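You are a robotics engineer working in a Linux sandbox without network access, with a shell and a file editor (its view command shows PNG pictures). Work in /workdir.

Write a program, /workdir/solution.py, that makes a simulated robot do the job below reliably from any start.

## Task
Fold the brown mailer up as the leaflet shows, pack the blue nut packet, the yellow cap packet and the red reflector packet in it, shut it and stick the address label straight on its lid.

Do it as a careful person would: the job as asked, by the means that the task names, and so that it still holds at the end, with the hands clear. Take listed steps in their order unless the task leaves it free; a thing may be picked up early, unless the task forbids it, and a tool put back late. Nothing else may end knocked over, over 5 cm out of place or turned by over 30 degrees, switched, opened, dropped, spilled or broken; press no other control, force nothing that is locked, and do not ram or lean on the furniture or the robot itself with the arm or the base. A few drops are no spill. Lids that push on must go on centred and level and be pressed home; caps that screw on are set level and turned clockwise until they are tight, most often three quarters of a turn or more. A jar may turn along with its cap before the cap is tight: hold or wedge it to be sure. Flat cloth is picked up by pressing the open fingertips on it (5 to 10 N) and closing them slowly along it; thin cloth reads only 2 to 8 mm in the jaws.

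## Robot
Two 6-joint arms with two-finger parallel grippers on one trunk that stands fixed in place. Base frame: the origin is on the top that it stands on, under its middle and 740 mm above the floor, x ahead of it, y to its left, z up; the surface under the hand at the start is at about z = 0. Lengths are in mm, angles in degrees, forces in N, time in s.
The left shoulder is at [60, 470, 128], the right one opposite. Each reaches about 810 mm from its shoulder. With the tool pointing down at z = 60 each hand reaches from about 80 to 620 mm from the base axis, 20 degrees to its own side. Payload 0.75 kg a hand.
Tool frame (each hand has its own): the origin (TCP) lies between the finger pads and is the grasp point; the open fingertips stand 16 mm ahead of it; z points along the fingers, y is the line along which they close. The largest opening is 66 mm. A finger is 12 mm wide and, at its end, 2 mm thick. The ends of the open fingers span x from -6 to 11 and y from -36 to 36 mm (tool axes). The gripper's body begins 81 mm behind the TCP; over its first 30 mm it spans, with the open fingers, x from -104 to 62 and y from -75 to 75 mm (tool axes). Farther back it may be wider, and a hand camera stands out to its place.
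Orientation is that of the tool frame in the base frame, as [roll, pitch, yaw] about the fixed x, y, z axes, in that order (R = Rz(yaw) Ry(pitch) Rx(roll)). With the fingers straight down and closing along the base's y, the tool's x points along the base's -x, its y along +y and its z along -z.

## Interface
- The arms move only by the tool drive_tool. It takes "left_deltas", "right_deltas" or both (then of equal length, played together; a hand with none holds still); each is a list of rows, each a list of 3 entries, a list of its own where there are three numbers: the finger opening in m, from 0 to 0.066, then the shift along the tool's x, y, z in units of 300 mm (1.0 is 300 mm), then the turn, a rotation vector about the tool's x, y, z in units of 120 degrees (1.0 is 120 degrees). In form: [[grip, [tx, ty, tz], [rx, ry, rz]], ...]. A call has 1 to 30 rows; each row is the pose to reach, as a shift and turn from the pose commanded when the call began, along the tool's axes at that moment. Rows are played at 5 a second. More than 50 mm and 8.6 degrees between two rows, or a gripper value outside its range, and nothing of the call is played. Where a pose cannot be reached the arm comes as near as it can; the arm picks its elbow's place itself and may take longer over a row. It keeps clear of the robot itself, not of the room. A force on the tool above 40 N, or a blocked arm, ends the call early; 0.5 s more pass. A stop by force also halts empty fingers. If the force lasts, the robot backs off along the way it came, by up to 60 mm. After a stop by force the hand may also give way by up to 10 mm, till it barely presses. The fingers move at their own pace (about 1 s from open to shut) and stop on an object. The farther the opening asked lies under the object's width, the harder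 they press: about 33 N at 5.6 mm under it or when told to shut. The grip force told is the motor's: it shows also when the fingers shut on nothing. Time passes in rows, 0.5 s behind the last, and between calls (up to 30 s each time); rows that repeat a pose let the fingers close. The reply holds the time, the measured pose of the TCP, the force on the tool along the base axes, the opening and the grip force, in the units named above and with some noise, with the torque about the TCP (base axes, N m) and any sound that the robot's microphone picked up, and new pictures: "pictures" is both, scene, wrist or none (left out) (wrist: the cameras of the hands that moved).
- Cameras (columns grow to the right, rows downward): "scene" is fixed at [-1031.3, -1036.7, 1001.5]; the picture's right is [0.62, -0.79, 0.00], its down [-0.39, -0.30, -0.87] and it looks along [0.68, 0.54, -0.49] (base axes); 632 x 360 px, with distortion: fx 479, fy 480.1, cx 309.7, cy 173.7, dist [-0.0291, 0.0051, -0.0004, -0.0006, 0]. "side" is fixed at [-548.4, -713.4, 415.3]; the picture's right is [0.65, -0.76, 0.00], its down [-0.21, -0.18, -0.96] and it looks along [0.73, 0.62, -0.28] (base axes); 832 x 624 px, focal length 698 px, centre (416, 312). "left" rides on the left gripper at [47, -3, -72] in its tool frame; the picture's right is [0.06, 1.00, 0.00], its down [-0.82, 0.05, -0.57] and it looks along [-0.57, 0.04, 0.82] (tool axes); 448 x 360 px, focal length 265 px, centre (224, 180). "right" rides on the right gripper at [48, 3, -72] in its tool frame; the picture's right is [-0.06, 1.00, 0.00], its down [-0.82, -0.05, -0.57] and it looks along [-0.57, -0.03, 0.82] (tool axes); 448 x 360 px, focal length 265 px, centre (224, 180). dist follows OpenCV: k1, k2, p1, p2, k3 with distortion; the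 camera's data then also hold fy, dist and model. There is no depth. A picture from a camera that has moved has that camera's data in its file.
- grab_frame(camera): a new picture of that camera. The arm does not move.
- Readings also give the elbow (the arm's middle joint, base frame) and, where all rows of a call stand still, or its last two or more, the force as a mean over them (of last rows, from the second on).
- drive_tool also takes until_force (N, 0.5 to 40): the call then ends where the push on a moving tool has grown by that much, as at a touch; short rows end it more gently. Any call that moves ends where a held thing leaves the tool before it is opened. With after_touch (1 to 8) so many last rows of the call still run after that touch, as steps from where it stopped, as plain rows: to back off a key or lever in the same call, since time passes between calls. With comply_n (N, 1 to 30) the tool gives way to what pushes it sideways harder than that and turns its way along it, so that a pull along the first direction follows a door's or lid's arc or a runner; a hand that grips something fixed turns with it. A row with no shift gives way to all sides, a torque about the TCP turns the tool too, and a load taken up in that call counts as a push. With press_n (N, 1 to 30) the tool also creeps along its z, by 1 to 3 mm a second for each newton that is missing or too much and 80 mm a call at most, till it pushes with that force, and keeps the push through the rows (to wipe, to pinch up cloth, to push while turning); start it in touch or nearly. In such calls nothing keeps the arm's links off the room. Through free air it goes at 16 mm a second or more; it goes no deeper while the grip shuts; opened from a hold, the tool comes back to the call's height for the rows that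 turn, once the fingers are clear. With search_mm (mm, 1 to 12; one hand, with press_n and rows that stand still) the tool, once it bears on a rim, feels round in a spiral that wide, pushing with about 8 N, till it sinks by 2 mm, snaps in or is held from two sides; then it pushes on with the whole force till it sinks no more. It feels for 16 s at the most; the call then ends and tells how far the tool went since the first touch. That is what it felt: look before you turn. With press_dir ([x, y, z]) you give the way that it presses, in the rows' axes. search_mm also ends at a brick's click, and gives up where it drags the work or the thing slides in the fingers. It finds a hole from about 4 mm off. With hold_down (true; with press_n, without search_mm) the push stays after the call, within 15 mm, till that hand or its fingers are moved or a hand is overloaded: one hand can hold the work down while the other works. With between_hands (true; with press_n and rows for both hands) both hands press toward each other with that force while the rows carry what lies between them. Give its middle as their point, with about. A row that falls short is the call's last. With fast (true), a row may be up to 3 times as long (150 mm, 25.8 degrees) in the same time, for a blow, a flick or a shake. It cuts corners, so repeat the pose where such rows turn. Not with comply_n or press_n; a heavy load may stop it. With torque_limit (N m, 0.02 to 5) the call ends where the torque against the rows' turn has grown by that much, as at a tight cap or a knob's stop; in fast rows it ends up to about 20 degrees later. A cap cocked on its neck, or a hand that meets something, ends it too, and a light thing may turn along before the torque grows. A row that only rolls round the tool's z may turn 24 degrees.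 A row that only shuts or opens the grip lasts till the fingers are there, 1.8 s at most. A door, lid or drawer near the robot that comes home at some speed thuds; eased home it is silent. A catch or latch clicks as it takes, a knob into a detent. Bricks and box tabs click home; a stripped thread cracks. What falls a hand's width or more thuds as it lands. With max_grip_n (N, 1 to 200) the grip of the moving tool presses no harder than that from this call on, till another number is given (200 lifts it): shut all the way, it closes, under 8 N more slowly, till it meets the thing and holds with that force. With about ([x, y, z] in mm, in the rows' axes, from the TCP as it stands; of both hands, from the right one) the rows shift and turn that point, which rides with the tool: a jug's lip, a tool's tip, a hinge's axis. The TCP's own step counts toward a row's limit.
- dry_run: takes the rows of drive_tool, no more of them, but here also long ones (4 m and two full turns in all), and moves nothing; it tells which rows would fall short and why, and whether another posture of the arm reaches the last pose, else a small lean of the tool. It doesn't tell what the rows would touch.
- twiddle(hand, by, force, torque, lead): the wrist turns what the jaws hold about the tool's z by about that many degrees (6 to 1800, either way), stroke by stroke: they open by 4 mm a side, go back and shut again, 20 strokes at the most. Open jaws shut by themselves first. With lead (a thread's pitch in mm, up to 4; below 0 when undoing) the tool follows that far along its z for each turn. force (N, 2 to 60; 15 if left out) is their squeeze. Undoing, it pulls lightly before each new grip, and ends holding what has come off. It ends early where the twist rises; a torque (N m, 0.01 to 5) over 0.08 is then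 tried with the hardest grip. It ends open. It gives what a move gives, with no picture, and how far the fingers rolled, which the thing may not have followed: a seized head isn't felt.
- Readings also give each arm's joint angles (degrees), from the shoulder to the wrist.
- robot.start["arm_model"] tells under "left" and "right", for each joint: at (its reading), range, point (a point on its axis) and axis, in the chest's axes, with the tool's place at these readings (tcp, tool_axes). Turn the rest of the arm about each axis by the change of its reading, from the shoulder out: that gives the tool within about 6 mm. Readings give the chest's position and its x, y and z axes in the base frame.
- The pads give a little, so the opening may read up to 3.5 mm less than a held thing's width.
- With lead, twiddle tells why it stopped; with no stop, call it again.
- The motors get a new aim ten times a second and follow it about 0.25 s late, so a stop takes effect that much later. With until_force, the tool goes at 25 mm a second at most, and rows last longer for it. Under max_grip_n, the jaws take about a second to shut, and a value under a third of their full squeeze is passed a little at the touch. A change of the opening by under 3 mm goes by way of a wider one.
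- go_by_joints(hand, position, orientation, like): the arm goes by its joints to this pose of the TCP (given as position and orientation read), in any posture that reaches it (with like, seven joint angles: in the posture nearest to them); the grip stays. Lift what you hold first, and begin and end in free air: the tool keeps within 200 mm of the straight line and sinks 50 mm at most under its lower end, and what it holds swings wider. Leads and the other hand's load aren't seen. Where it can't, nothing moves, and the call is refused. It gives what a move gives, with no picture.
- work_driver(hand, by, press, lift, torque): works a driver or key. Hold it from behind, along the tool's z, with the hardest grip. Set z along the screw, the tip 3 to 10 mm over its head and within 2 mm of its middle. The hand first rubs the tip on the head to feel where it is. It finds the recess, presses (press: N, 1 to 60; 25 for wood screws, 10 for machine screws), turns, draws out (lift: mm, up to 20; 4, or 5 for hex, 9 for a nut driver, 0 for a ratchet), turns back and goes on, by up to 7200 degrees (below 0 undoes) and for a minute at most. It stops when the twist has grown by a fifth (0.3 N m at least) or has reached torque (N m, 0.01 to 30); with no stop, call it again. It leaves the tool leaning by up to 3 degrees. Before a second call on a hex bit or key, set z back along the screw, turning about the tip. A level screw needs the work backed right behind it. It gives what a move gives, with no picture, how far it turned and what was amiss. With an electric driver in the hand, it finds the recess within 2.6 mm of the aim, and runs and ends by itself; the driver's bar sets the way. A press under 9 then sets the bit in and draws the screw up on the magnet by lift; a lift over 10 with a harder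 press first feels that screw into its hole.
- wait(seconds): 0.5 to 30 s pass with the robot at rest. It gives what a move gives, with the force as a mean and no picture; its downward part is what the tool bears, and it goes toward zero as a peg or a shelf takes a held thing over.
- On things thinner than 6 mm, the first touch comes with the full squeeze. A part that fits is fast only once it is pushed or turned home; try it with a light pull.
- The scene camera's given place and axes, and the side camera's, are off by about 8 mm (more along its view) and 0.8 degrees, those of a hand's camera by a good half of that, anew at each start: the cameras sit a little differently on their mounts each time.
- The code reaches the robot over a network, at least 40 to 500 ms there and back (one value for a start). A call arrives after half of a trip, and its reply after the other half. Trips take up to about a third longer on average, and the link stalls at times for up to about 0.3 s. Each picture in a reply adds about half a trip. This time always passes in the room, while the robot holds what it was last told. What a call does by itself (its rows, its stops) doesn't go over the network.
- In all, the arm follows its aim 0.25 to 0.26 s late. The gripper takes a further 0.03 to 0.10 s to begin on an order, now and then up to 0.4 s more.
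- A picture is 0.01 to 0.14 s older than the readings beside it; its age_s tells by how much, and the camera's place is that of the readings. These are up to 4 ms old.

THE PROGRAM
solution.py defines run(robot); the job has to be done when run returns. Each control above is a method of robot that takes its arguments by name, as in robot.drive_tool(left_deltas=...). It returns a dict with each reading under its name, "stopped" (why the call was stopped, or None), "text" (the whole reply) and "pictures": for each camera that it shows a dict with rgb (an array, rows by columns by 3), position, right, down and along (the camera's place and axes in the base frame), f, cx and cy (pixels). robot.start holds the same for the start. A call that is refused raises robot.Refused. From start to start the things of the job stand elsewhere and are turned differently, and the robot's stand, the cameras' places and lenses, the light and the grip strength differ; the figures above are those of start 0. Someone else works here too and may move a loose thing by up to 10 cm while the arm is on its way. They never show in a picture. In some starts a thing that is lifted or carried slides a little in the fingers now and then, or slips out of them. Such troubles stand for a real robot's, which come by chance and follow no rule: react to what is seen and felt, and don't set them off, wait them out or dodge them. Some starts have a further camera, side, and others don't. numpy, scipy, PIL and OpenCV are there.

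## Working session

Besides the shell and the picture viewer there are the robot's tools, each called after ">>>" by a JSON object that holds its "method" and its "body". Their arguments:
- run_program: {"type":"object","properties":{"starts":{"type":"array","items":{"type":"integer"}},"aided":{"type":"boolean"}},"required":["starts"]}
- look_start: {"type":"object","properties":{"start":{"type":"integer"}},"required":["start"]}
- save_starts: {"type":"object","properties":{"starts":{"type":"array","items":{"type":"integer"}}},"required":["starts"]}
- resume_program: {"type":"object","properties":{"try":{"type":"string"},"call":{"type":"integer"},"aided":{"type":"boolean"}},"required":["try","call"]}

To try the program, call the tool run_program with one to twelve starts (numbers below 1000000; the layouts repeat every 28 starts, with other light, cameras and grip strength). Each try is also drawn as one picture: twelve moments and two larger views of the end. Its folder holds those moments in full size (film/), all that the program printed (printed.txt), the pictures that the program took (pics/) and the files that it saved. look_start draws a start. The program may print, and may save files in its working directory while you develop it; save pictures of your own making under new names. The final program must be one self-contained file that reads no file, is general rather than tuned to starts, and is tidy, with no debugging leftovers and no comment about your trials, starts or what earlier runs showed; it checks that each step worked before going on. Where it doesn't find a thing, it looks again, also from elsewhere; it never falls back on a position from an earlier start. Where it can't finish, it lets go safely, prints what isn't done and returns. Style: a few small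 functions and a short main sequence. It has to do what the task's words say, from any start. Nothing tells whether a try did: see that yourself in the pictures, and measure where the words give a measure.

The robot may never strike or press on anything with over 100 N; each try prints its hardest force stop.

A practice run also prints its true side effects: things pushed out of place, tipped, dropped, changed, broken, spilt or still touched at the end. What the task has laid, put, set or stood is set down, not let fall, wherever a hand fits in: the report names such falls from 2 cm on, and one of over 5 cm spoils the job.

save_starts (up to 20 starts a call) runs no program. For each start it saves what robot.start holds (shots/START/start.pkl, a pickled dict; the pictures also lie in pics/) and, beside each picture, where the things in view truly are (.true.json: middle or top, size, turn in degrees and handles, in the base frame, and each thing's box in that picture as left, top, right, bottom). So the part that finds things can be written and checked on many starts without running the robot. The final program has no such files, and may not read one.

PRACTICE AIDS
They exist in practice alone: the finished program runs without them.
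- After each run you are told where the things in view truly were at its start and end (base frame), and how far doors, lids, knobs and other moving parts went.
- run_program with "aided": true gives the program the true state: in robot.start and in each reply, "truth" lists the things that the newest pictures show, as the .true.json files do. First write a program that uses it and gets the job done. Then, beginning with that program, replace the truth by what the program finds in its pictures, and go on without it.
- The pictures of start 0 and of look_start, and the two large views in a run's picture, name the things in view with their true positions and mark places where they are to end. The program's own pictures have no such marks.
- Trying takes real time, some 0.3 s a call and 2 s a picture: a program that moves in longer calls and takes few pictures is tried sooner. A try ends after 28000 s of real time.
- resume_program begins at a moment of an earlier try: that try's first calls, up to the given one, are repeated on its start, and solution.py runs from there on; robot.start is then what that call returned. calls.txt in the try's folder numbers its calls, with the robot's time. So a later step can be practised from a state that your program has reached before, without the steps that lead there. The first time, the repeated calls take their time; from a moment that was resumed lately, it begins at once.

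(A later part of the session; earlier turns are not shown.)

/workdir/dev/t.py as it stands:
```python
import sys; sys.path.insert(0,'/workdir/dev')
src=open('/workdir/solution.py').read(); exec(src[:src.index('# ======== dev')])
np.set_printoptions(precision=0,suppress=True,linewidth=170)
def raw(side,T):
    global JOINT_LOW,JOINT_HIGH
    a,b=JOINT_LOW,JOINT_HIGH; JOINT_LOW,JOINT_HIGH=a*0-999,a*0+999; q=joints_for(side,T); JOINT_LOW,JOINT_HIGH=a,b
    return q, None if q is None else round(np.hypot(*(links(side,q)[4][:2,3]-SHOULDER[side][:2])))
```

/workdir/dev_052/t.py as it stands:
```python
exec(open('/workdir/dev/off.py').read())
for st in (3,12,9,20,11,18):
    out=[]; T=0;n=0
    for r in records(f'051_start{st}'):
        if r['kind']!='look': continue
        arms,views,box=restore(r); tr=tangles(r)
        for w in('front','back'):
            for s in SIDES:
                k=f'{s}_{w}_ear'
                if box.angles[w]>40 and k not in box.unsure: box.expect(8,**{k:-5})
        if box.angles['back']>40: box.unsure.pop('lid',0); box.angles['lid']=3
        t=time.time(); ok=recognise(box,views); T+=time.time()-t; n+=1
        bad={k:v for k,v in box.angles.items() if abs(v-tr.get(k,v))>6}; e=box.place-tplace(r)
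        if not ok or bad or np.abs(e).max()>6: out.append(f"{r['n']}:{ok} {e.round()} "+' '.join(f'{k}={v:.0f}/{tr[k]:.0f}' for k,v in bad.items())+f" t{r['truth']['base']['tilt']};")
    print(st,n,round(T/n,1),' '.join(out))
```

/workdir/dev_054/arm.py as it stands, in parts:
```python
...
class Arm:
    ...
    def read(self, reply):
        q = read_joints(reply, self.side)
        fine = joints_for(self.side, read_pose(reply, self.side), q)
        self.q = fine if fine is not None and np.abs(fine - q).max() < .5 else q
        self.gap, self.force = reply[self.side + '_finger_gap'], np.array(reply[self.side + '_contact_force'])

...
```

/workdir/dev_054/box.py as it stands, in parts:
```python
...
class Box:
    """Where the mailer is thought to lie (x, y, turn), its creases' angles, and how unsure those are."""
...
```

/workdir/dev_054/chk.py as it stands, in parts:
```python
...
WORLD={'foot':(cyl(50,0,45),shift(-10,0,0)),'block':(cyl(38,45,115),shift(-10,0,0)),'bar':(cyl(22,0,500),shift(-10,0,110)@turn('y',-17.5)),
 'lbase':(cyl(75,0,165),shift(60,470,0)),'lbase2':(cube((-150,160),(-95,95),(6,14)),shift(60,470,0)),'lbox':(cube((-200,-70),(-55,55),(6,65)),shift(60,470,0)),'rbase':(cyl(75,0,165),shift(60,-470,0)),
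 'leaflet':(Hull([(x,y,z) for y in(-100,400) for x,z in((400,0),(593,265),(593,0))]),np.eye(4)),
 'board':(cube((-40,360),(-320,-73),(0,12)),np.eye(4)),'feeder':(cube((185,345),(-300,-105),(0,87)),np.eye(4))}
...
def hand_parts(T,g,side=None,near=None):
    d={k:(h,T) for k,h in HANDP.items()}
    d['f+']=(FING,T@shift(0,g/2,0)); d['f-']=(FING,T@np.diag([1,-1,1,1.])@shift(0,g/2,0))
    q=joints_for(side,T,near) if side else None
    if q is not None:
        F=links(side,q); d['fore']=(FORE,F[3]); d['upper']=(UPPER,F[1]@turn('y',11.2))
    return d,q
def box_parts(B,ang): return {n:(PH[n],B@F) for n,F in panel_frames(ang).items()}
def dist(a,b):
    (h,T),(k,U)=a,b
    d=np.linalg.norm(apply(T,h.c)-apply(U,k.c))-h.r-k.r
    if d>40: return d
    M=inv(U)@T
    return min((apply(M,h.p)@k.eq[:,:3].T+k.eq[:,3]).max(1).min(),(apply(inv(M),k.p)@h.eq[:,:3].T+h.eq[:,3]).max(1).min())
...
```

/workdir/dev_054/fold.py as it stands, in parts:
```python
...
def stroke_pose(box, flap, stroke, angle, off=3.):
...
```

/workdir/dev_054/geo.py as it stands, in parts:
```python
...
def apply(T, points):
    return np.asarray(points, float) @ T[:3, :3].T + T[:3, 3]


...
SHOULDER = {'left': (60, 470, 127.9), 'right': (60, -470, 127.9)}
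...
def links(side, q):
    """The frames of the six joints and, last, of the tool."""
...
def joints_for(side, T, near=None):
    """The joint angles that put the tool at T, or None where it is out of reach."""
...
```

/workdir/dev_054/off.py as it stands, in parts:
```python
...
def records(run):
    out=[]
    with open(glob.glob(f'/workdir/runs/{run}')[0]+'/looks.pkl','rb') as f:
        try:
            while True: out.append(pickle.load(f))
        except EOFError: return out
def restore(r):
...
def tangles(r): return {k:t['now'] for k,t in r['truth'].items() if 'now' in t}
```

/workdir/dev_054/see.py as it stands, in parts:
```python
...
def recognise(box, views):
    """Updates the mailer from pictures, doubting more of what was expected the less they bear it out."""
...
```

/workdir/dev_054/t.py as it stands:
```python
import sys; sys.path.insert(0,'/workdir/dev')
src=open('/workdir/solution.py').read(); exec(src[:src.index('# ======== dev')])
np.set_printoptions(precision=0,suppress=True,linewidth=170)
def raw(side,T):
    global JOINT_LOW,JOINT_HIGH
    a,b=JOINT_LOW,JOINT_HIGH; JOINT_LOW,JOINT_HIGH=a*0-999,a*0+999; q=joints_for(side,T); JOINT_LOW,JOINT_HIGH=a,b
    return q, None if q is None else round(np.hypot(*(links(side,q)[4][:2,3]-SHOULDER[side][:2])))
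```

```bash
cd /workdir; g(){ sed -E 's/ t=[0-9]+//; s/STOP ([0-9]+) stopped in (.{40}).*/STOP \2/' | cut -c1-190; }; echo 60; awk '/== front wall/,/== back wall/' runs/054_start60/log.txt | grep -vE "travel|let_up|bear|lever" | g | tail -32; echo; echo 58 ears; awk '/== left ears/,/== left wall/' runs/054_start58/log.txt | g | sed -n '8,22p'; echo 65;  awk '/== left wall/,/== blue/' runs/054_start65/log.txt | g | sed -n '1,14p'; echo 66;  awk '/== left wall/,/== blue/' runs/054_start66/log.txt | g | sed -n '6,14p'
```

```text
60
44 watch:844<drag<front_wall box=[82 211 -7]t0 R[114 -169 266] e[-1 0 0] F[1 4 1] g=65.7 
45 LOOK drag:995<front_wall lr ok 249/0.99 0.2s err=[5.6 3.2 0.7] 
47 press:817<drag<front_wall box=[82 211 -7]t0 L[55 66 10] e[1 1 0] F[1 0 2] g=0.0 
48 press:818<drag<front_wall box=[82 211 -7]t0 L[55 65 3] e[1 0 0] F[2 4 20] g=0.0 
53 press:817<drag<front_wall box=[82 209 -7]t0 R[156 -77 10] e[0 1 -0] F[1 1 1] g=0.0 
54 press:818<drag<front_wall box=[82 209 -7]t0 R[155 -79 3] e[-1 -1 0] F[1 3 7] g=0.0 
56 drag:992<front_wall box=[79 210 -2]t0 L[53 66 3] e[-2 1 0] F[5 -6 10] g=0.0 R[159 -72 3] e[-6 2 -0] F[-4 -4 10] g=0.0 
59 watch:844<drag<front_wall box=[79 209 -2]t0 R[102 -176 268] e[0 1 2] F[1 5 2] g=65.7 
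60 LOOK drag:995<front_wall lr ok 238/0.98 0.2s err=[5.2 2.7 0.3] 
62 LOOK approach:861<prise<front_wall lr ok 281/0.97 0.2s err=[4.2 2.6 0.1] 
76 LOOK prise:961<front_wall lr ok 324/0.92 332/0.92 0.4s err=[4.9 3.1 0.6] 
78 pinch:875<front_wall box=[87 208 -3]t0 L[-93 48 24] e[0 1 -3] F[-2 -1 -2] g=44.1 
79 pinch:876<front_wall box=[96 207 -3]t2 L[-102 48 25] e[0 1 -3] F[-2 -1 -0] g=3.0 back=2 front=22
STOP row 16 (left hand): the held thing left 
80 front_wall:1013 box=[142 198 -1]t0 L[-99 47 43] e[0 0 0] F[0 -1 -1] g=0.0 back=0 front=13
81 release:827<withdraw box=[142 198 -1]t0 L[-94 44 90] e[-1 -2 2] F[-1 -1 -0] g=30.0 
83 watch:844<inspect box=[142 198 -1]t0 L[57 147 264] e[-1 1 2] F[0 0 -2] g=66.1 
84 LOOK inspect:852 lr ok 33/0.06 145/0.33 145/0.33 543/1.00 3.9s err=[4.9 2.7 -0.3] front=16(13)
86 press:817<drag<front_wall box=[142 198 -1]t0 L[56 63 11] e[1 1 1] F[0 0 2] g=0.0 
87 press:818<drag<front_wall box=[142 198 -1]t0 L[55 63 4] e[0 0 1] F[0 3 15] g=0.0 
90 press:817<drag<front_wall box=[142 197 -1]t0 R[156 -82 9] e[2 0 -1] F[1 2 2] g=0.0 
91 press:818<drag<front_wall box=[142 197 -1]t0 R[154 -82 3] e[0 0 -0] F[2 4 12] g=0.0 
92 drag:992<front_wall box=[92 204 1]t0 L[42 70 3] e[-3 2 0] F[3 -3 8] g=0.0 R[153 -80 4] e[6 -5 1] F[3 -5 9] g=0.0 
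95 watch:844<drag<front_wall box=[91 205 1]t0 R[79 -180 270] e[-2 -2 4] F[0 -3 -2] g=66.1 
96 LOOK drag:995<front_wall lr ok 289/1.00 0.2s err=[6.0 1.7 0.1] front=16(13)
98 pinch:875<front_wall box=[95 205 0]t0 L[-92 45 26] e[-1 0 -2] F[-2 -2 -1] g=44.1 
99 pinch:876<front_wall box=[106 204 0]t2 L[-102 46 26] e[0 0 -1] F[-1 -2 -0] g=3.0 back=2 front=21
STOP row 16 (left hand): the held thing left 
100 front_wall:1013 box=[142 199 -1]t0 L[-103 44 45] e[0 0 0] F[0 -1 -1] g=0.0 back=0 front=13
101 release:827<withdraw box=[142 199 -1]t0 L[-94 43 93] e[3 0 4] F[0 -1 -1] g=30.0 
103 watch:844<inspect box=[142 199 -1]t0 L[58 146 268] e[-1 1 7] F[0 0 2] g=66.1 
104 LOOK inspect:852 lr ok 24/0.05 146/0.33 146/0.33 545/1.00 4.0s err=[5.3 3.0 0.3] front=17(13)

58 ears
280 slide:886<ears box=[220 54 0]t0 R[-10 -94 31] e[1 0 -1] F[0 4 -1] g=8.2 
281 slide:887<ears box=[220 53 0]t0 R[-10 -94 30] e[1 -1 -2] F[0 2 12] g=8.2 
282 LOOK inspect:852<slide<ears l ok 167/1.00 0.2s err=[6.3 0.5 0.1] Lfrontear=-17(-14) Rtop=83(79) Rinner=97(101)
283 travel:802<fold_flap<ears box=[220 53 0]t0 L[92 160 60] e[-1 0 -1] F[0 0 2] g=0.0 
284 fold_flap:1098<ears box=[220 53 0]t0 L[86 134 20] e[-2 -1 -1] F[1 0 1] g=0.0 
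285 fold_flap:1100<ears box=[220 53 0]t0 L[28 109 26] e[1 1 -2] F[2 0 -1] g=0.0 Lbackear=79
286 fold_flap:1101<ears box=[220 53 0]t0 L[70 171 57] e[1 0 -1] F[0 -1 -2] g=0.0 Lbackear=39
287 travel:802<fold_flap<ears box=[220 53 0]t0 L[42 150 62] e[-1 0 -0] F[1 0 0] g=0.0 
288 fold_flap:1098<ears box=[229 49 -4]t0 L[46 142 34] e[3 -2 10] F[-8 13 21] g=0.0 Lbackear=43
STOP row 19 (left hand): the force on the too
289 fold_flap:1100<ears box=[237 38 -2]t0 L[12 112 23] e[0 0 0] F[0 -2 2] g=0.0 Lbackear=81
290 release:827<withdraw box=[233 39 -1]t0 L[-11 120 58] e[-3 3 -1] F[0 -1 -2] g=30.0 Lbackear=45 Louter=0 Rinner=102 Rtop=78
291 release:827<withdraw box=[236 47 -2]t0 R[-9 -94 88] e[15 -6 11] F[0 0 -2] g=30.5 
292 travel:802<watch<inspect box=[236 47 -2]t0 L[-4 178 265] e[-1 2 3] F[0 -1 -2] g=30.0 back=90
293 watch:844<inspect box=[236 47 -2]t0 L[-4 178 265] e[-1 2 4] F[0 0 -1] g=66.0 
65
== left wall 272
273 travel:802<approach<pinch box=[227 55 1]t0 R[-15 -98 83] e[0 -1 1] F[0 1 1] g=33.8 
274 LOOK approach:861<pinch<grab_side lr ok 261/1.00 0.3s err=[2.1 -2.5 -1.2] front=88(83) Lbackear=87(38) Rtop=83(79) Rinner=97(101)
275 pinch:875<grab_side<left_wall box=[227 55 1]t0 R[-16 -98 32] e[-1 -1 0] F[0 2 2] g=33.8 
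276 pinch:876<grab_side<left_wall box=[227 55 1]t0 R[-16 -98 32] e[-1 -1 -0] F[-1 1 6] g=8.3 
277 slide:886<left_wall box=[240 65 9]t0 R[-16 -99 32] e[2 -1 -0] F[-2 -4 0] g=8.3 
278 slide:887<left_wall box=[240 66 9]t0 R[-16 -99 32] e[2 0 -0] F[0 3 15] g=8.3 
279 LOOK inspect:852<slide<left_wall l ok 179/0.97 0.2s err=[2.7 -1.2 -1.2] front=87(83) Lbackear=87(38) Rtop=83(79) Rinner=97(101)
280 raise_side:1142<side_wall<left_wall box=[241 64 8]t12 R[-14 -103 32] e[2 0 -0] F[1 4 1] g=8.3 
281 travel:802<raise_side<side_wall box=[241 64 8]t12 L[-4 206 52] e[-3 -1 -3] F[1 0 2] g=65.9 
282 raise_side:1144<side_wall<left_wall box=[241 63 8]t12 R[-15 -103 32] e[1 0 0] F[2 2 -0] g=8.3 L[-1 174 56] e[0 0 -0] F[-1 2 0] g=65.9 
283 raise_side:1146<side_wall<left_wall box=[241 70 8]t5 R[-14 -101 33] e[2 2 1] F[-1 -5 1] g=8.6 L[-1 154 75] e[1 2 -1] F[0 2 -4] g=65.9 Linner=13 Louter=2 Ltop=36
284 raise_side:1147<side_wall<left_wall box=[241 70 8]t5 R[-15 -102 31] e[2 1 -1] F[2 3 13] g=9.0 
285 raise_side:1149<side_wall<left_wall box=[240 67 8]t1 L[-11 71 125] e[1 1 2] F[-1 2 -1] g=65.9 
66
284 slide:886<left_wall box=[242 57 7]t0 R[-12 -92 32] e[2 -2 0] F[-1 -4 -0] g=8.5 
285 slide:887<left_wall box=[241 56 7]t0 R[-12 -92 31] e[2 -3 -1] F[1 2 13] g=8.5 
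286 LOOK inspect:852<slide<left_wall l ok 263/1.00 0.2s err=[0.3 3.2 0.6] front=95(91) Lfrontear=83(90) Rtop=83(78) Rinner=97(102)
287 raise_side:1142<side_wall<left_wall box=[241 55 7]t12 R[-12 -96 31] e[1 -1 -2] F[2 3 1] g=8.5 
288 travel:802<raise_side<side_wall box=[240 54 7]t12 L[-6 212 55] e[-3 0 -0] F[1 1 1] g=66.1 
289 raise_side:1144<side_wall<left_wall box=[241 53 7]t11 R[-12 -96 31] e[2 -3 -2] F[1 1 -1] g=8.5 L[-4 178 55] e[1 0 -0] F[-1 2 -0] g=66.1 Louter=2
290 raise_side:1146<side_wall<left_wall box=[240 59 7]t1 R[-12 -92 33] e[1 0 1] F[-1 -4 -1] g=8.5 L[-3 158 73] e[0 0 -2] F[0 0 -2] g=66.1 Linner=7 Louter=30 Ltop=8
291 raise_side:1147<side_wall<left_wall box=[240 58 7]t1 R[-12 -93 31] e[1 -2 -1] F[2 4 13] g=8.5 
292 raise_side:1149<side_wall<left_wall box=[240 57 7]t1 L[-13 74 122] e[1 0 -0] F[-1 3 0] g=66.1 Louter=86
```

```bash
cd /workdir; g(){ sed -E 's/ t=[0-9]+//; s/STOP ([0-9]+) stopped in (.{40}).*/STOP \2/' | cut -c1-170; }; for s in 65 66; do echo $s; awk '/== left ears/,/== left wall/' runs/054_start$s/log.txt | g | sed -n '8,30p' | grep -v watch; done; for s in 58 62 65 66 70 72 78; do echo $s; awk '/== front wall/,/== back wall/' runs/054_start$s/log.txt | grep -E "pinch:|LOOK prise|front_wall:101[03]" | g | sed -E 's/<front_wall//' | cut -c1-130; done
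```

```text
65
251 slide:886<ears box=[224 58 1]t0 R[-16 -98 34] e[0 0 2] F[1 5 1] g=8.3 
252 slide:887<ears box=[224 58 1]t0 R[-16 -98 33] e[0 0 1] F[1 3 14] g=8.3 
253 LOOK inspect:852<slide<ears l ok 170/0.93 0.2s err=[2.8 -2.6 -1.8] front=94(91) tuck=8(20) Lfrontear=-20(-17) Rtop=83(79) Rinner=97(101)
254 travel:802<fold_flap<ears box=[224 58 1]t0 L[92 153 59] e[0 -2 -5] F[0 0 2] g=0.0 
255 fold_flap:1098<ears box=[224 58 1]t0 L[85 132 20] e[-2 2 -4] F[1 0 1] g=0.0 
256 fold_flap:1100<ears box=[224 58 1]t0 L[27 104 23] e[3 0 0] F[1 0 -0] g=0.0 Lbackear=78
257 fold_flap:1101<ears box=[224 57 1]t0 L[66 167 58] e[2 0 -0] F[0 0 -3] g=0.0 Lbackear=38
258 travel:802<fold_flap<ears box=[224 57 1]t0 L[39 145 61] e[2 -2 2] F[0 0 -0] g=0.0 
259 fold_flap:1098<ears box=[233 53 -4]t0 L[47 136 39] e[7 -6 15] F[-12 16 27] g=0.0 Lbackear=43
260 fold_flap:1098<ears box=[232 53 -3]t0 L[34 146 9] e[-8 5 -14] F[-1 0 2] g=0.0 Lbackear=38
261 fold_flap:1100<ears box=[239 45 0]t0 L[31 69 16] e[-3 3 -7] F[-1 2 1] g=0.0 
262 fold_flap:1101<ears box=[233 49 2]t0 L[-14 138 52] e[-3 5 -6] F[0 -3 -2] g=0.0 
263 travel:802<fold_flap<ears box=[233 50 2]t0 L[-82 173 61] e[-1 4 -4] F[0 0 1] g=0.0 front=83
264 fold_flap:1098<ears box=[233 50 2]t0 L[-78 146 23] e[0 1 -2] F[0 2 -0] g=0.0 
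265 fold_flap:1100<ears box=[233 50 2]t0 L[-39 67 22] e[3 2 -0] F[0 1 -0] g=0.0 Lfrontear=161
266 fold_flap:1101<ears box=[233 50 2]t0 L[-23 144 66] e[0 1 -2] F[0 0 -2] g=0.0 Lfrontear=84
267 release:827<ears box=[227 55 1]t0 R[-16 -97 81] e[3 -2 -1] F[-1 0 -2] g=30.2 
272 LOOK inspect:852 lr ok 543/0.95 0.3s err=[1.7 -3.1 -1.1] front=88(83) Lbackear=87(38) Rtop=83(79) Rinner=97(101)
== left wall 272
66
259 slide:886<ears box=[225 49 -1]t0 R[-14 -92 30] e[1 -2 -2] F[2 4 -0] g=8.5 Rinner=101
260 slide:887<ears box=[225 49 -1]t0 R[-13 -93 28] e[1 -3 -4] F[0 1 9] g=8.5 
261 LOOK inspect:852<slide<ears l ok 168/1.00 0.2s err=[1.4 2.5 1.1] front=94(91) Lfrontear=-13(-9) Rtop=83(80) Rinner=97(101)
262 travel:802<fold_flap<ears box=[225 48 -1]t0 L[84 166 60] e[-1 1 -0] F[0 0 1] g=0.0 
263 fold_flap:1098<ears box=[225 48 -1]t0 L[79 140 21] e[-2 1 -0] F[0 0 1] g=0.0 Louter=0
264 fold_flap:1100<ears box=[225 48 -1]t0 L[22 113 25] e[2 1 -2] F[3 -1 -3] g=0.0 Lbackear=74
265 fold_flap:1101<ears box=[225 48 -1]t0 L[62 175 56] e[1 0 -2] F[0 0 -4] g=0.0 Lbackear=37
266 travel:802<fold_flap<ears box=[225 48 0]t0 L[39 152 63] e[0 -1 1] F[0 0 1] g=0.0 
267 fold_flap:1098<ears box=[229 47 -2]t0 L[48 143 24] e[0 0 -0] F[-3 4 1] g=0.0 Lbackear=47
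268 fold_flap:1100<ears box=[229 47 -3]t0 L[41 62 25] e[-1 -1 0] F[-1 2 1] g=0.0 back=85 Lbackear=164
269 fold_flap:1101<ears box=[229 47 -3]t0 L[-14 131 65] e[0 1 -2] F[0 -3 -2] g=0.0 Lbackear=86
270 travel:802<fold_flap<ears box=[229 47 -2]t0 L[-89 161 66] e[2 0 0] F[0 0 1] g=0.0 
271 fold_flap:1098<ears box=[229 47 -2]t0 L[-86 134 26] e[1 -2 1] F[-2 1 0] g=0.0 
272 fold_flap:1100<ears box=[228 47 -2]t0 L[-41 62 21] e[1 1 -1] F[0 3 1] g=0.0 Lfrontear=170
273 fold_flap:1101<ears box=[228 47 -2]t0 L[-30 142 66] e[0 1 -2] F[0 0 -2] g=0.0 Lfrontear=90
274 release:827<ears box=[229 49 -2]t0 R[-14 -92 80] e[3 -2 -2] F[0 1 -2] g=30.4 Rtop=78
279 LOOK inspect:852 lr ok 569/0.97 0.3s err=[-0.6 3.6 0.6] front=95(91) Lfrontear=83(90) Rtop=83(78) Rinner=97(101)
== left wall 279
58
56 LOOK prise:961 lr ok 304/0.96 0.2s err=[3.8 0.6 0.2] 
66 LOOK prise:961 lr ok 316/0.93 0.2s err=[4.0 0.7 0.2] 
77 LOOK prise:961 lr ok 318/0.93 320/0.93 0.5s err=[4.5 1.2 -0.0] 
87 LOOK prise:961 lr ok 315/0.94 0.2s err=[4.4 1.3 -0.2] 
100 LOOK prise:961 lr ok 298/0.95 0.2s err=[4.6 1.3 0.7] 
119 LOOK prise:961 lr ok 386/0.94 0.2s err=[4.5 0.3 0.4] 
121 pinch:875 box=[87 208 0]t0 L[-88 46 26] e[0 1 -2] F[-2 -2 -2] g=43.8 
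122 pinch:876 box=[91 207 0]t1 L[-91 46 26] e[1 0 -1] F[-3 -1 -1] g=2.5 front=32
123 front_wall:1013 box=[93 199 1]t0 L[-25 46 37] e[4 0 2] F[0 3 3] g=2.5 front=129
62
65 LOOK prise:961 lr ok 411/1.00 0.2s err=[1.5 -0.7 0.2] 
67 pinch:875 box=[90 209 2]t0 L[-91 44 26] e[-1 0 -2] F[-3 -2 -2] g=43.9 
68 pinch:876 box=[94 209 2]t1 L[-94 44 26] e[1 0 -1] F[-2 -1 -0] g=2.7 front=31
69 front_wall:1013 box=[96 200 0]t0 L[-28 43 36] e[4 -1 1] F[1 1 6] g=2.5 front=129
65
69 LOOK prise:961 lr ok 309/0.94 0.2s err=[5.2 -1.0 -0.6] 
84 LOOK prise:961 lr ok 381/0.97 0.2s err=[4.6 -1.0 -0.7] 
86 pinch:875 box=[84 212 2]t0 L[-88 44 27] e[-1 -1 -1] F[-3 -2 -2] g=43.9 
87 pinch:876 box=[88 212 2]t1 L[-92 44 27] e[-1 -1 0] F[-3 -1 -0] g=2.5 front=32
88 front_wall:1013 box=[91 198 1]t0 L[-23 44 38] e[3 -4 3] F[2 2 8] g=2.5 front=129
66
95 LOOK prise:961 lr ok 410/0.94 0.2s err=[-0.4 1.7 0.5] 
97 pinch:875 box=[88 213 -3]t0 L[-92 46 26] e[1 0 -2] F[-2 -2 -2] g=43.6 
98 pinch:876 box=[93 212 -4]t2 L[-97 46 26] e[1 0 -1] F[-1 -1 0] g=2.7 front=30
99 front_wall:1013 box=[100 197 -1]t0 L[-33 47 35] e[4 0 0] F[1 3 6] g=2.5 front=127
70
85 LOOK prise:961 lr ok 373/0.92 368/0.92 0.4s err=[-0.4 2.1 -0.4] 
87 pinch:875 box=[83 214 -3]t0 L[-92 48 27] e[1 0 -0] F[-3 -2 -2] g=43.7 
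88 pinch:876 box=[88 213 -4]t1 L[-96 47 27] e[2 0 -0] F[-1 -2 0] g=2.6 front=32
89 front_wall:1013 box=[97 197 0]t0 L[-30 47 37] e[3 -1 1] F[1 4 4] g=2.5 front=128
72
70 LOOK prise:961 lr ok 401/0.99 0.2s err=[4.3 -0.8 -0.7] 
72 pinch:875 box=[84 213 2]t0 L[-87 44 28] e[1 -1 1] F[-2 -1 -1] g=44.0 
73 pinch:876 box=[90 213 1]t2 L[-92 42 29] e[2 -2 2] F[-3 -2 -0] g=2.4 front=31
74 front_wall:1013 box=[92 201 1]t0 L[-25 43 38] e[3 -1 3] F[1 3 6] g=2.4 front=128
78
62 LOOK prise:961 lr ok 399/0.94 0.2s err=[10.2 -2.7 -0.9] 
64 pinch:875 box=[85 215 0]t0 L[-80 43 27] e[1 -1 -0] F[-2 -2 -1] g=43.5 
65 pinch:876 box=[89 214 -1]t1 L[-85 43 27] e[1 0 -0] F[-2 -1 1] g=2.7 front=31
66 front_wall:1013 box=[88 203 1]t0 L[-19 42 37] e[4 0 2] F[0 2 3] g=2.5 front=128
```

```bash
cd /workdir; cat dev/chk.py dev/dry.py dev/dryx.py; sed -n 60,123p dev/geo.py
```

```text
import numpy as np, cv2
from scipy.spatial import ConvexHull
from itertools import product
for f in ('geo','box','see','arm'): exec(open(f'/workdir/dev/{f}.py').read())
class Hull:
    def __init__(s, pts):
        pts=np.array(pts,float); h=ConvexHull(pts); s.v=pts[h.vertices]; s.eq=np.unique(h.equations.round(4),axis=0)
        s.faces=[]
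        P=[]
        for e in s.eq:
            f=s.v[np.abs(s.v@e[:3]+e[3])<.1]
            if len(f)<3: continue
            c=f.mean(0); a=unit(f[0]-c); b=np.cross(e[:3],a); f=f[np.argsort(np.arctan2((f-c)@b,(f-c)@a))]; s.faces.append(f)
            for p,q in zip(f,np.roll(f,1,0)):
                P+=list(np.linspace(p,q,int(np.linalg.norm(p-q)/5)+2))
        s.p=np.unique(np.round(P,1),axis=0); s.c=s.v.mean(0); s.r=np.linalg.norm(s.v-s.c,axis=1).max()
def cube(x,y,z): return Hull(list(product(x,y,z)))
def cyl(r,z0,z1): return Hull([(r*np.cos(a),r*np.sin(a),z) for a in np.arange(12)*np.pi/6 for z in (z0,z1)])
FING=Hull([(x,y,16.3) for x in(-1.5,8.3) for y in(0,2)]+[(x,y,-39) for x in(-23,30) for y in(4.3,30)]+[(x,y,-81) for x in(-23,30) for y in(7,26)])
HANDP={'rail':cube((-30,30),(-73,73),(-100,-81)),'motor':cube((-28,28),(-38,38),(-215,-100)),'bracket':cube((-108,-28),(-25,25),(-133,-90)),'cam':cube((38,62),(-24,24),(-95,-65))}
FORE=cyl(27,0,300); UPPER=cyl(32,0,306)
WORLD={'foot':(cyl(50,0,45),shift(-10,0,0)),'block':(cyl(38,45,115),shift(-10,0,0)),'bar':(cyl(22,0,500),shift(-10,0,110)@turn('y',-17.5)),
 'lbase':(cyl(75,0,165),shift(60,470,0)),'lbase2':(cube((-150,160),(-95,95),(6,14)),shift(60,470,0)),'lbox':(cube((-200,-70),(-55,55),(6,65)),shift(60,470,0)),'rbase':(cyl(75,0,165),shift(60,-470,0)),
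 'leaflet':(Hull([(x,y,z) for y in(-100,400) for x,z in((400,0),(593,265),(593,0))]),np.eye(4)),
 'board':(cube((-40,360),(-320,-73),(0,12)),np.eye(4)),'feeder':(cube((185,345),(-300,-105),(0,87)),np.eye(4))}
PH={n:Hull([(x,y,z) for x,y in p[3] for z in(0,3)]) for n,p in PANELS.items()}
def hand_parts(T,g,side=None,near=None):
    d={k:(h,T) for k,h in HANDP.items()}
    d['f+']=(FING,T@shift(0,g/2,0)); d['f-']=(FING,T@np.diag([1,-1,1,1.])@shift(0,g/2,0))
    q=joints_for(side,T,near) if side else None
    if q is not None:
        F=links(side,q); d['fore']=(FORE,F[3]); d['upper']=(UPPER,F[1]@turn('y',11.2))
    return d,q
def box_parts(B,ang): return {n:(PH[n],B@F) for n,F in panel_frames(ang).items()}
def dist(a,b):
    (h,T),(k,U)=a,b
    d=np.linalg.norm(apply(T,h.c)-apply(U,k.c))-h.r-k.r
    if d>40: return d
    M=inv(U)@T
    return min((apply(M,h.p)@k.eq[:,:3].T+k.eq[:,3]).max(1).min(),(apply(inv(M),k.p)@h.eq[:,:3].T+h.eq[:,3]).max(1).min())
def near_pairs(A,Bp,lim,tag=''):
    return {f'{tag}{a}/{b}':round(d) for a in A for b in Bp if (d:=dist(A[a],Bp[b]))<lim}
def check(hands,B=None,ang={},lim=12,fl=3,near={}):
    """hands: {side:(T,gap)}"""
    out={}; P={}; Q={}
    for s,(T,g) in hands.items():
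        P[s],Q[s]=hand_parts(T,g,s,near.get(s)); t=s[0].upper()+':'
        if Q[s] is None: out[t+'UNREACH']=0
        out.update(near_pairs({k:v for k,v in P[s].items() if k!='upper'},WORLD,lim+2,t))
        for k,(h,U) in P[s].items():
            z=apply(U,h.v)[:,2].min()
            if z<(lim if k[:2] not in('f+','f-') else 0): out[t+k+'/table']=round(z)
        if B is not None:
            bp=box_parts(B,ang)
            out.update(near_pairs({k:v for k,v in P[s].items() if k not in('f+','f-')},bp,lim,t))
            out.update(near_pairs({k:P[s][k] for k in('f+','f-')},bp,fl,t))
    if len(P)==2: out.update(near_pairs(P['left'],P['right'],lim+10,'LR:'))
    if B is not None: out.update({k:v for k,v in near_pairs(box_parts(B,ang),{k:v for k,v in WORLD.items() if k!='lbase2'},5,'box:').items()})
    return out,Q
def draw(hands,B=None,ang={},az=225,el=35,centre=None,scale=1.1,size=(480,400),world=True):
    parts=[]
    for s,(T,g) in hands.items(): parts+=[(v,(90,90,200) if s=='left' else (90,170,90)) for k,v in hand_parts(T,g,s)[0].items() if k!='upper']
    if B is not None: parts+=[(v,(215,170,110)) for v in box_parts(B,ang).values()]
    if world: parts+=[(v,(170,170,170)) for k,v in WORLD.items() if k in('foot','block','lbase','leaflet','board','feeder')]
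    V=(turn('z',az+90)@turn('x',90-el))[:3,:3]; c=np.array(centre if centre is not None else B[:3,3]+(20,0,70))
    img=np.full((size[1],size[0],3),245,np.uint8); zb=np.full(img.shape[:2],-1e9); yy,xx=np.mgrid[:size[1],:size[0]]
    for (h,T),col in parts:
        for f in h.faces:
            p=(apply(T,f)-c)@V*scale*(1,-1,1)+(size[0]/2,size[1]/2,0); n=np.cross(p[1]-p[0],p[2]-p[0])
            if abs(n[2])<1e-3: continue
            m=np.zeros(zb.shape,np.uint8); pi=np.round(p[:,:2]).astype(np.int32); cv2.fillConvexPoly(m,pi,1); cv2.polylines(m,[pi],True,2)
            z=np.clip(p[0,2]-(n[0]*(xx-p[0,0])+n[1]*(yy-p[0,1]))/n[2],p[:,2].min(),p[:,2].max()); k=(m>0)&(z>zb); zb[k]=z[k]
            img[k]=np.array(col)*(.55+.45*abs(unit(n)[2])); img[k&(m==2)]=np.array(col)*.4
    return img
def sheet(ims,cols=4):
    ims=ims+[ims[0]*0]*(-len(ims)%cols)
    cv2.imwrite('/workdir/pics/m.png',np.vstack([np.hstack(ims[i:i+cols]) for i in range(0,len(ims),cols)])[...,::-1])
def place_world(T):
    f=T['label feeder']; F=planar(*f['centre'][:2],f['yaw']+90); l=T.get('mailer leaflet',dict(centre=(490,150),yaw=-90))
    WORLD['feeder']=(cube((-59,59),(-60,60),(0,87)),F); WORLD['board']=(cube((-290,70),(-85,85),(0,12)),F)
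    WORLD['leaflet']=(Hull([(x,y,z) for y in(-210,210) for x,z in((-96,0),(57,265),(96,0))]),planar(*l['centre'][:2],l['yaw']+90))
"""dry.py LAYOUTS [function filters]: runs the steps without physics; reports reach and collisions per call."""
import sys,pickle,inspect,json,glob,os
sys.path.insert(0,'/workdir/dev'); os.makedirs('/tmp/dry',exist_ok=True); os.chdir('/tmp/dry')
import numpy as np, chk, types
S=types.ModuleType('S'); src=open('/workdir/solution.py').read(); src=src[:src.index('# ======== dev')]; exec(compile(src,'solution.py','exec'),S.__dict__)
FILT=[a for a in sys.argv[2:]]; seen={}
class Fake(S.Rig):
    def play(s,tracks,**o):
        s.capped=o.get('max_grip_n',8 if s.capped else 200)<100
        fr=[f for f in inspect.stack(0) if f.filename=='solution.py' and f.function not in('go','move','run','grip','<lambda>')]
        on=not FILT or any(f.function in FILT for f in fr)
        worst={}; qs={a.side:[] for a in tracks}
        for i in range(max(map(len,tracks.values()))):
            for a,t in tracks.items():
                aim=t[min(i,len(t)-1)]; q=S.joints_for(a.side,aim.pose,a.q)
                if q is None: worst[a.side+' UNREACH']=0
                else:
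                    if np.abs(q-a.q).max()>25: worst[a.side+' JUMP']=-int(np.abs(q-a.q).max())
                    a.q=q; qs[a.side].append(q)
                a.aim=aim; a.gap=43 if any(f.function=="pack" for f in fr) and aim.grip<5 else max(aim.grip,3)+(17 if s.capped and aim.grip<60 else 0); a.force=-aim.push
            if on and (i%2==0 or i==len(t)-1):
                out,_=chk.check({a.side:(a.goal,a.gap) for a in s.arms},near={a.side:a.q for a in s.arms},lim=8)
                if s.panels:
                    bp=chk.box_parts(s.box.pose,s.box.angles)
                    for a in tracks: out.update(chk.near_pairs(chk.hand_parts(a.goal,a.gap)[0],bp,5,a.side[0].upper()+':'))
                for k,v in out.items(): worst[k]=min(v,worst.get(k,99))
        s.rows+=i+3.5; s.calls+=1
        if any(f.function=='work_in' for f in fr): s.clicks+=1
        for side,q in qs.items():
            if q:
                q=np.array(q)
                for k,v in (('q5lo',np.abs(q[:,4]).min()-18),('q46',165-np.abs(q[:,[3,5]]).max()),('q5hi',120-q[:,4].max()),('q3lo',q[:,2].min()-34),('q3hi',170-q[:,2].max()),('own',min(np.hypot(*(S.links(side,k)[4][:2,3]-S.SHOULDER[side][:2])) for k in q)-200)):
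                    if v<0: worst[side[0]+k]=int(v)
        if on:
            key='<'.join(f'{f.function}:{f.lineno}' for f in fr[:3])
            for k,v in worst.items():
                d=seen.setdefault(key,{}); d[k]=min(d.get(k,(99,)),(v,s.n))
    carry=None; capped=False; panels=False; rows=0; calls=0
    def move(s,paths,grip=None,push=None,mm=30,degrees=6,free=False,**o):
        s.panels=any(f.function in("travel","pack") for f in inspect.stack(0)[:4]); return super().move(paths,grip,push,mm,degrees,False,**o)
    def views(s,*a): s.pics+=len(a); return [None]*len(a)
    def scene(s): pass
    pics=0
def look(rig,box,*a): rig.pics+=len(a or rig.arms); return True
S.look=look; S.calibrate=lambda *a:0; S.support=lambda *a:(99,1)
for n in (range(28) if sys.argv[1]=='all' else map(int,sys.argv[1].split(','))):
    class Rb: start=pickle.load(open(f'/workdir/shots/{n}/start.pkl','rb'))
    T={t['name']:t for f in glob.glob(f'/workdir/shots/{n}/pics/*.true.json') for t in json.load(open(f))['things']}; m=T['brown mailer']
    chk.place_world(T)
    def search(box,*a): box.place[:]=*m['centre'][:2],(m['yaw']+180)%180-90; return 1
    S.search=search; S.TRUTH=T; S.__dict__['print']=print
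    if os.path.exists('/workdir/dev/dryx.py'): exec(open('/workdir/dev/dryx.py').read())
    rig=Fake(Rb); rig.n=n; rig.box=box=S.Box()
    try:
        S.survey(rig,box)
        for name,do,done in S.plan(rig,box):
            if name==os.environ.get('UNTIL'): break
            do(); S.inspect(rig,box)
    except S.Trouble as t: print(n,'TROUBLE',t,[f'{f.function}:{f.lineno}' for f in inspect.trace(0)][-4:])
for k,d in seen.items(): print(k,' '.join(f'{a}={v}'+(f'@{n}' if sys.argv[1]!='0' else '') for a,(v,n) in d.items()))
print('calls',rig.calls,'sim s',round(rig.rows*.2),'pics',rig.pics)
def _spot(thing,view,level):
    t=S.TRUTH[thing.name]; thing.put(S.shift(*t['centre'][:2],level)@S.turn('z',t['yaw']+(90 if 'label' in thing.name else 0))); return True
S.spot=_spot; S.follow=lambda *a:True; S.track=lambda *a:True
if os.environ.get('Q'):
    _sw=S.__dict__.setdefault('_sw',S.swing)
    def swing(arm,A,B):
        if S.joints_for(arm.side,A,arm.q) is None: print('Q',arm.q.round(),A[:3,3].round())
        return _sw(arm,A,B)
    S.swing=swing


def blend(A, B, share):
    T = A @ twist(np.r_[0, 0, 0, untwist(inv(A) @ B)[3:] * share])
    T[:3, 3] = A[:3, 3] + (B[:3, 3] - A[:3, 3]) * share
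    return T


# ---------------------------------------------------------------- the arms

SHOULDER = {'left': (60, 470, 127.9), 'right': (60, -470, 127.9)}
UPPER_ARM, ELBOW_OFFSET, FOREARM, HAND = 300., 59.55, 300., 199.75
JOINT_LOW = np.array([-175, -104, 2, -175, -105, -175])
JOINT_HIGH = np.array([175, 70, 178, 175, 126, 175])


def links(side, q):
    """The frames of the six joints and, last, of the tool."""
    steps = (shift(*SHOULDER[side]) @ turn('z', q[0]), turn('y', q[1]),
             shift(ELBOW_OFFSET, 0, UPPER_ARM) @ turn('y', q[2]), turn('z', q[3]),
             shift(0, 0, FOREARM) @ turn('y', q[4]), turn('z', q[5]), shift(0, 0, HAND))
    frames = [steps[0]]
    for step in steps[1:]:
        frames.append(frames[-1] @ step)
    return frames


def forward(side, q):
    return links(side, q)[-1]


def joints_for(side, T, near=None):
    """The joint angles that put the tool at T, or None where it is out of reach."""
    w = T[:3, 3] - HAND * T[:3, 2] - SHOULDER[side]
    upper, dist = np.hypot(UPPER_ARM, ELBOW_OFFSET), np.linalg.norm(w)
    cos = (dist ** 2 - upper ** 2 - FOREARM ** 2) / (2 * upper * FOREARM)
    if abs(cos) >= 1:
        return None
    bend, slant = np.arccos(cos), np.arctan2(ELBOW_OFFSET, UPPER_ARM)
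    lean = np.arctan2(np.hypot(w[0], w[1]), w[2]) - np.arctan2(FOREARM * np.sin(bend), upper + FOREARM * cos)
    q = np.degrees([np.arctan2(w[1], w[0]), lean - slant, bend + slant])
    M = (turn('z', q[0]) @ turn('y', q[1] + q[2]))[:3, :3].T @ T[:3, :3]
    a, b, c = np.degrees([np.arctan2(M[1, 2], M[0, 2]), np.arccos(np.clip(M[2, 2], -1, 1)),
                          np.arctan2(M[2, 1], -M[2, 0])])
    options = [np.r_[q, a, b, c], np.r_[q, a % 360 - 180, -b, c % 360 - 180]]
    q = options[0] if near is None else min(options, key=lambda o: np.abs(o - near).sum())
    return q if np.all(q > JOINT_LOW) and np.all(q < JOINT_HIGH) else None


def read_joints(reply, side):
    q = np.delete(reply[side + '_joint angles'], 2)
    return q * (-1, 1, 1, -1, 1, -1) if side == 'left' else q


def read_pose(reply, side):
    T = shift(*reply[side + '_position'])
    T[:3, :3] = Rotation.from_euler('xyz', reply[side + '_orientation'], degrees=True).as_matrix()
    return T


def camera_pose(picture):
    T = shift(*picture['position'])
    T[:3, :3] = Rotation.from_matrix(np.array([picture['right'], picture['down'], picture['along']]).T).as_matrix()
    return T
```

```bash
cd /workdir; cat > /tmp/dp.py <<'P'
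exec(open('/workdir/dev/t.py').read())
import chk, itertools, sys, pickle
place=tuple(map(float,sys.argv[1].split(',')))
box=Box(); box.place[:]=place
box.angles.update(front=91,back=88,lid=3,tuck=20,right_front_ear=90,right_back_ear=90,right_outer=90,right_top=80,right_inner=100,left_front_ear=-15)
flap='left_back_ear'
A=(0,20,40,60,80,100,130,166)
LO=(.1,.3,.5,.7,.9,1.1,1.3); LI=(-.5,-.3,-.1,.1,.3,.5,.7,.9,1.1); RO=np.arange(-180,180,15)
S={}
for a in A:
    bp=chk.box_parts(box.pose,{**box.angles,flap:a}); ear={flap:bp.pop(flap)}
    bp={k:v for k,v in bp.items() if k in('back','lid','tuck','left_wing','front','left_front_ear','left_outer','left_inner')}
    S[a]=[]
    for lo,li,ro in itertools.product(LO,LI,RO):
        T=stroke_pose(box,flap,[(0,lo,li,ro),(200,lo,li,ro)],a)
        for near in (np.array([0,0,90,0,90,0]),):
            q=joints_for('left',T,near)
            if q is None: continue
            own=np.hypot(*(links('left',q)[4][:2,3]-SHOULDER['left'][:2]))
            m=min((abs(q[4])-18)/2,(168-np.abs(q[[3,5]]).max())/2,(122-q[4]),(own-200)/2+4)
            if m<2: continue
            P,_=chk.hand_parts(T,0,'left',q); P.pop('upper')
            e=min(chk.dist(P[k],ear[flap]) for k in('f+','f-'))
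            if e<-7: continue
            c=min(chk.dist(v,w)-(0 if k in('f+','f-') else 5) for k,v in P.items() for w in bp.values())
            if c<1: continue
            c=min(c,min(chk.dist(v,chk.WORLD[w])-8 for v in P.values() for w in('foot','block','bar','lbase','leaflet')), min(apply(U,h.v)[:,2].min()-8 for h,U in P.values()))
            if c<1: continue
            S[a].append(((lo,li,ro),q,min(m,c,12),e))
    print(a,len(S[a]),flush=True)
pickle.dump(S,open(f'/tmp/dp_{sys.argv[1]}.pkl','wb'))
P
(timeout 500 python3 /tmp/dp.py 224,54,0 > /tmp/dp1.txt 2>&1 &); time timeout 500 python3 /tmp/dp.py 224,54,-20; cat /tmp/dp1.txt
```

```text
0 395
20 467
40 547
60 481
80 360
100 201
130 53
166 2
0 457
20 431
40 425
60 369
80 289
100 227
130 103
166 2
real	0m46.587s
user	0m45.753s
sys	0m0.114s
```

```bash
cd /workdir; g(){ sed -E 's/ t=[0-9]+//; s/STOP ([0-9]+) stopped in (.{40}).*/STOP \2/' | cut -c1-150; }; awk '/== front wall/,/== back wall/' runs/054_start58/log.txt | grep -E "lever|LOOK prise" | g | sed -E 's/<front_wall//; s/<prise//' | sed -n '1,22p;44,64p'; echo; grep -c "lever:9.*" runs/054_start*/log.txt; for s in 58 60 62 65 66 70 72 78; do echo $s $(grep "LOOK prise" runs/054_start$s/log.txt | sed -E 's/.*prise:961<(.).*/\1/'); done
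```

```text
47 lever:931 box=[86 209 1]t0 L[-81 44 8] e[1 -1 2] F[-1 0 1] g=66.0 
48 lever:933 box=[86 209 1]t0 L[-82 46 1] e[0 0 0] F[2 0 23] g=65.5 
49 lever:936 box=[86 209 1]t0 L[-81 46 1] e[-1 0 0] F[-2 1 23] g=62.0 
50 lever:942 box=[86 209 1]t0 L[-80 46 8] e[-1 0 0] F[-2 -2 12] g=61.5 front=14
51 bear:811<lever box=[86 209 1]t0 L[-80 46 8] e[-1 0 0] F[-1 -5 22] g=61.5 
52 lever:942 box=[84 210 1]t0 L[-71 46 11] e[4 1 -3] F[4 -4 14] g=45.5 front=0
53 bear:811<lever box=[84 210 1]t0 L[-71 46 11] e[4 1 -3] F[3 -6 23] g=44.8 
54 lever:944 box=[82 210 1]t0 L[-74 45 7] e[2 1 -1] F[2 3 4] g=46.0 
55 lever:947 box=[86 209 1]t0 L[-82 45 55] e[-1 -1 -2] F[0 0 -3] g=65.8 
56 LOOK prise:961 lr ok 304/0.96 0.2s err=[3.8 0.6 0.2] 
59 lever:931 box=[86 209 1]t0 L[-83 46 7] e[-1 0 1] F[0 -1 1] g=65.8 
60 lever:933 box=[86 209 1]t0 L[-83 46 1] e[-1 0 0] F[1 0 22] g=65.8 
61 lever:936 box=[85 209 1]t0 L[-81 46 1] e[-1 0 0] F[-1 0 22] g=61.8 
62 lever:942 box=[85 209 1]t0 L[-80 46 8] e[-1 0 0] F[-2 -3 14] g=61.5 front=13
63 bear:811<lever box=[83 209 1]t0 L[-73 47 6] e[4 1 -2] F[4 -2 17] g=45.2 front=0
64 lever:944 box=[81 210 1]t0 L[-73 45 4] e[2 1 -1] F[2 3 8] g=45.5 
65 lever:947 box=[85 209 1]t0 L[-82 45 52] e[0 -1 -0] F[0 -1 -2] g=66.0 
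66 LOOK prise:961 lr ok 316/0.93 0.2s err=[4.0 0.7 0.2] 
69 lever:931 box=[85 209 1]t0 L[-83 46 6] e[0 0 -0] F[0 0 2] g=66.0 
70 lever:933 box=[84 209 1]t0 L[-81 46 1] e[0 0 0] F[2 1 19] g=66.0 
71 bear:811<lever box=[84 209 1]t0 L[-81 46 1] e[0 0 0] F[0 0 24] g=66.0 
72 lever:936 box=[84 209 1]t0 L[-80 46 1] e[-1 0 -0] F[-1 -2 21] g=62.5 
98 lever:944 box=[80 208 1]t0 L[-72 47 7] e[2 0 -1] F[1 0 1] g=45.5 
99 lever:947 box=[84 207 0]t0 L[-81 46 57] e[0 0 0] F[0 -1 -1] g=66.0 
100 LOOK prise:961 lr ok 298/0.95 0.2s err=[4.6 1.3 0.7] 
107 lever:931 box=[84 207 0]t0 L[-81 45 6] e[1 0 -0] F[0 0 2] g=66.0 
108 lever:933 box=[84 207 0]t0 L[-83 46 1] e[0 0 0] F[1 2 18] g=65.8 
109 bear:811<lever box=[84 207 0]t0 L[-83 46 1] e[0 0 0] F[2 -1 24] g=65.8 
110 lever:936 box=[84 207 1]t0 L[-80 47 1] e[-1 0 0] F[-3 -2 20] g=62.0 
111 lever:942 box=[84 207 0]t0 L[-80 45 8] e[-1 0 0] F[-3 -5 10] g=61.5 front=14
112 bear:811<lever box=[84 207 0]t0 L[-80 46 8] e[0 0 0] F[-2 -5 22] g=61.5 
113 lever:942 box=[84 207 0]t0 L[-79 46 14] e[-1 0 0] F[-3 -2 23] g=60.8 front=27
114 lever:942 box=[84 207 0]t0 L[-75 46 20] e[-1 1 0] F[-4 2 24] g=59.2 front=40
115 lever:942 box=[84 207 0]t0 L[-74 46 21] e[-1 1 -0] F[-4 3 28] g=59.0 front=43
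116 bear:811<lever box=[84 207 0]t0 L[-74 46 22] e[-1 1 0] F[-5 2 20] g=59.0 
117 lever:944 box=[85 208 0]t0 L[-82 45 13] e[-2 1 0] F[-2 -1 13] g=55.8 front=23
118 lever:947 box=[87 208 0]t0 L[-84 44 60] e[0 0 -1] F[1 2 -2] g=65.8 front=20
119 LOOK prise:961 lr ok 386/0.94 0.2s err=[4.5 0.3 0.4] 

runs/054_start58/log.txt:50
runs/054_start60/log.txt:8
runs/054_start62/log.txt:18
runs/054_start65/log.txt:24
runs/054_start66/log.txt:18
runs/054_start70/log.txt:18
runs/054_start72/log.txt:18
runs/054_start78/log.txt:18
58 f f f f f f b
60 f
62 f b
65 f f b
66 f b
70 f b
72 f b
78 f b
```

```bash
cd /workdir; g(){ sed -E 's/ t=[0-9]+//; s/STOP ([0-9]+) stopped in (.{40}).*/STOP \2/' | cut -c1-150; }; for s in 60 65; do awk '/== front wall/,/== back wall/' runs/054_start$s/log.txt | grep -E "lever" | g | sed -E 's/<front_wall//; s/<prise//' | head -9; done
cat > /tmp/a.py <<'P'
exec(open('/workdir/dev/off.py').read())
for run in sorted(glob.glob('/workdir/runs/05[34]_*')):
    out=[]
    for r in records(os.path.basename(run)):
        if r['where'].startswith('prise'):
            arms,views,box=restore(r); recognise(box,views); k='front' if 'front' in r['where'] else 'tuck'
            out.append(f"{k[0]}{box.angles[k]:.0f}({tangles(r)[k]:.0f})")
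    print(run[-11:],*out)
P
python3 /tmp/a.py
cat > /tmp/dp2.py <<'P'
import pickle,numpy as np,sys
S=pickle.load(open(sys.argv[1],'rb')); A=sorted(S)
for a in (100,130,166):
    print(a,[(s[0],s[1].round().astype(int).tolist(),round(s[2]),round(s[3])) for s in sorted(S[a],key=lambda s:-s[2])[:3]])
for a in A: print(a,sorted({int(s[0][2]) for s in S[a] if s[2]>4}))
P
python3 /tmp/dp2.py /tmp/dp_224,54,0.pkl | sed 's/np.int64//g'
```

```text
63 lever:931 box=[79 209 -2]t0 L[-82 47 7] e[0 0 0] F[0 0 2] g=66.1 
64 lever:933 box=[79 209 -2]t0 L[-82 48 1] e[0 0 0] F[4 5 30] g=65.4 
65 bear:811<lever box=[79 209 -2]t0 L[-82 48 1] e[0 0 0] F[2 6 17] g=65.4 
66 bear:811<lever box=[79 209 -2]t0 L[-82 48 1] e[0 0 0] F[3 1 20] g=65.4 
67 lever:936 box=[78 209 -2]t0 L[-81 48 1] e[-2 0 0] F[-3 1 22] g=61.9 
68 lever:942 box=[78 209 -2]t0 L[-80 48 8] e[-1 0 0] F[-2 -1 14] g=61.6 front=14
69 bear:811<lever box=[78 209 -2]t0 L[-80 48 8] e[-1 0 0] F[-4 -2 21] g=61.6 
70 lever:942 box=[78 209 -2]t0 L[-78 48 14] e[-1 0 0] F[0 4 28] g=61.2 front=26
71 bear:811<lever box=[78 209 -2]t0 L[-78 48 14] e[-1 0 0] F[-1 7 20] g=61.2 
61 lever:931 box=[83 211 2]t0 L[-82 44 6] e[-1 0 0] F[1 0 2] g=65.9 
62 lever:933 box=[83 211 2]t0 L[-82 44 1] e[-1 0 0] F[0 2 19] g=65.5 
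63 bear:811<lever box=[83 211 2]t0 L[-82 44 1] e[-1 0 0] F[-1 0 19] g=65.5 
64 lever:936 box=[83 211 2]t0 L[-80 44 1] e[-1 0 -0] F[-4 2 23] g=61.2 
65 lever:942 box=[84 212 2]t0 L[-78 44 8] e[1 1 -0] F[1 -3 5] g=54.4 
66 bear:811<lever box=[82 212 2]t0 L[-74 46 6] e[4 3 -2] F[2 -3 24] g=45.0 
67 lever:944 box=[81 211 2]t0 L[-75 44 5] e[2 0 0] F[0 2 1] g=45.4 
68 lever:947 box=[81 211 2]t0 L[-77 41 55] e[2 -2 2] F[0 -1 -2] g=65.9 
72 lever:931 box=[81 211 2]t0 L[-80 45 7] e[1 0 0] F[0 -1 2] g=65.9 
053_start28
053_start29
053_start35
053_start38
053_start40
053_start46
053_start48
053_start53
054_start58
054_start60
054_start62
054_start65
054_start66
054_start70
054_start72
054_start78
100 [((0.1, 0.7, (90)), [-79, 8, 127, 48, 44, 64], 11, -4), ((0.1, 0.7, (-15)), [-78, 8, 126, 48, 44, -34], 11, -4), ((0.1, 0.7, (165)), [-78, 8, 127, 49, 43, 145], 11, -4)]
130 [((0.1, 0.7, (90)), [-78, 11, 122, 47, 44, 66], 12, -3), ((0.1, 0.7, (165)), [-78, 11, 123, 47, 44, 147], 11, -3), ((0.1, 0.7, (0)), [-78, 12, 121, 47, 45, -20], 10, -4)]
166 [((0.1, 0.9, (90)), [-79, 16, 119, 57, 47, 57], 4, -1), ((0.1, 0.9, (105)), [-79, 16, 120, 57, 47, 77], 2, -1)]
0 [-180, -165, -150, -135, -120, -105, -90, -75, -60, -45, -30, -15, 0, 15, 30, 45, 60, 75, 90, 105, 120, 135, 150, 165]
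20 [-180, -165, -150, -135, -120, -105, -90, -75, -60, -45, -30, -15, 0, 15, 30, 45, 60, 75, 90, 105, 120, 135, 150, 165]
40 [-180, -165, -150, -135, -120, -105, -90, -75, -60, -45, -30, -15, 0, 15, 30, 45, 60, 75, 90, 105, 120, 135, 150, 165]
60 [-180, -165, -150, -135, -120, -105, -90, -75, -60, -45, -30, -15, 0, 15, 30, 45, 60, 75, 90, 105, 120, 135, 150, 165]
80 [-180, -165, -150, -135, -120, -90, -75, -60, -45, -30, -15, 0, 15, 30, 45, 60, 75, 90, 105, 120, 135, 150, 165]
100 [-180, -165, -150, -135, -90, -75, -60, -30, -15, 0, 15, 30, 45, 60, 75, 90, 105, 120, 135, 150, 165]
130 [-180, -165, -150, -15, 0, 15, 30, 45, 60, 75, 90, 105, 120, 135, 150, 165]
166 []
```

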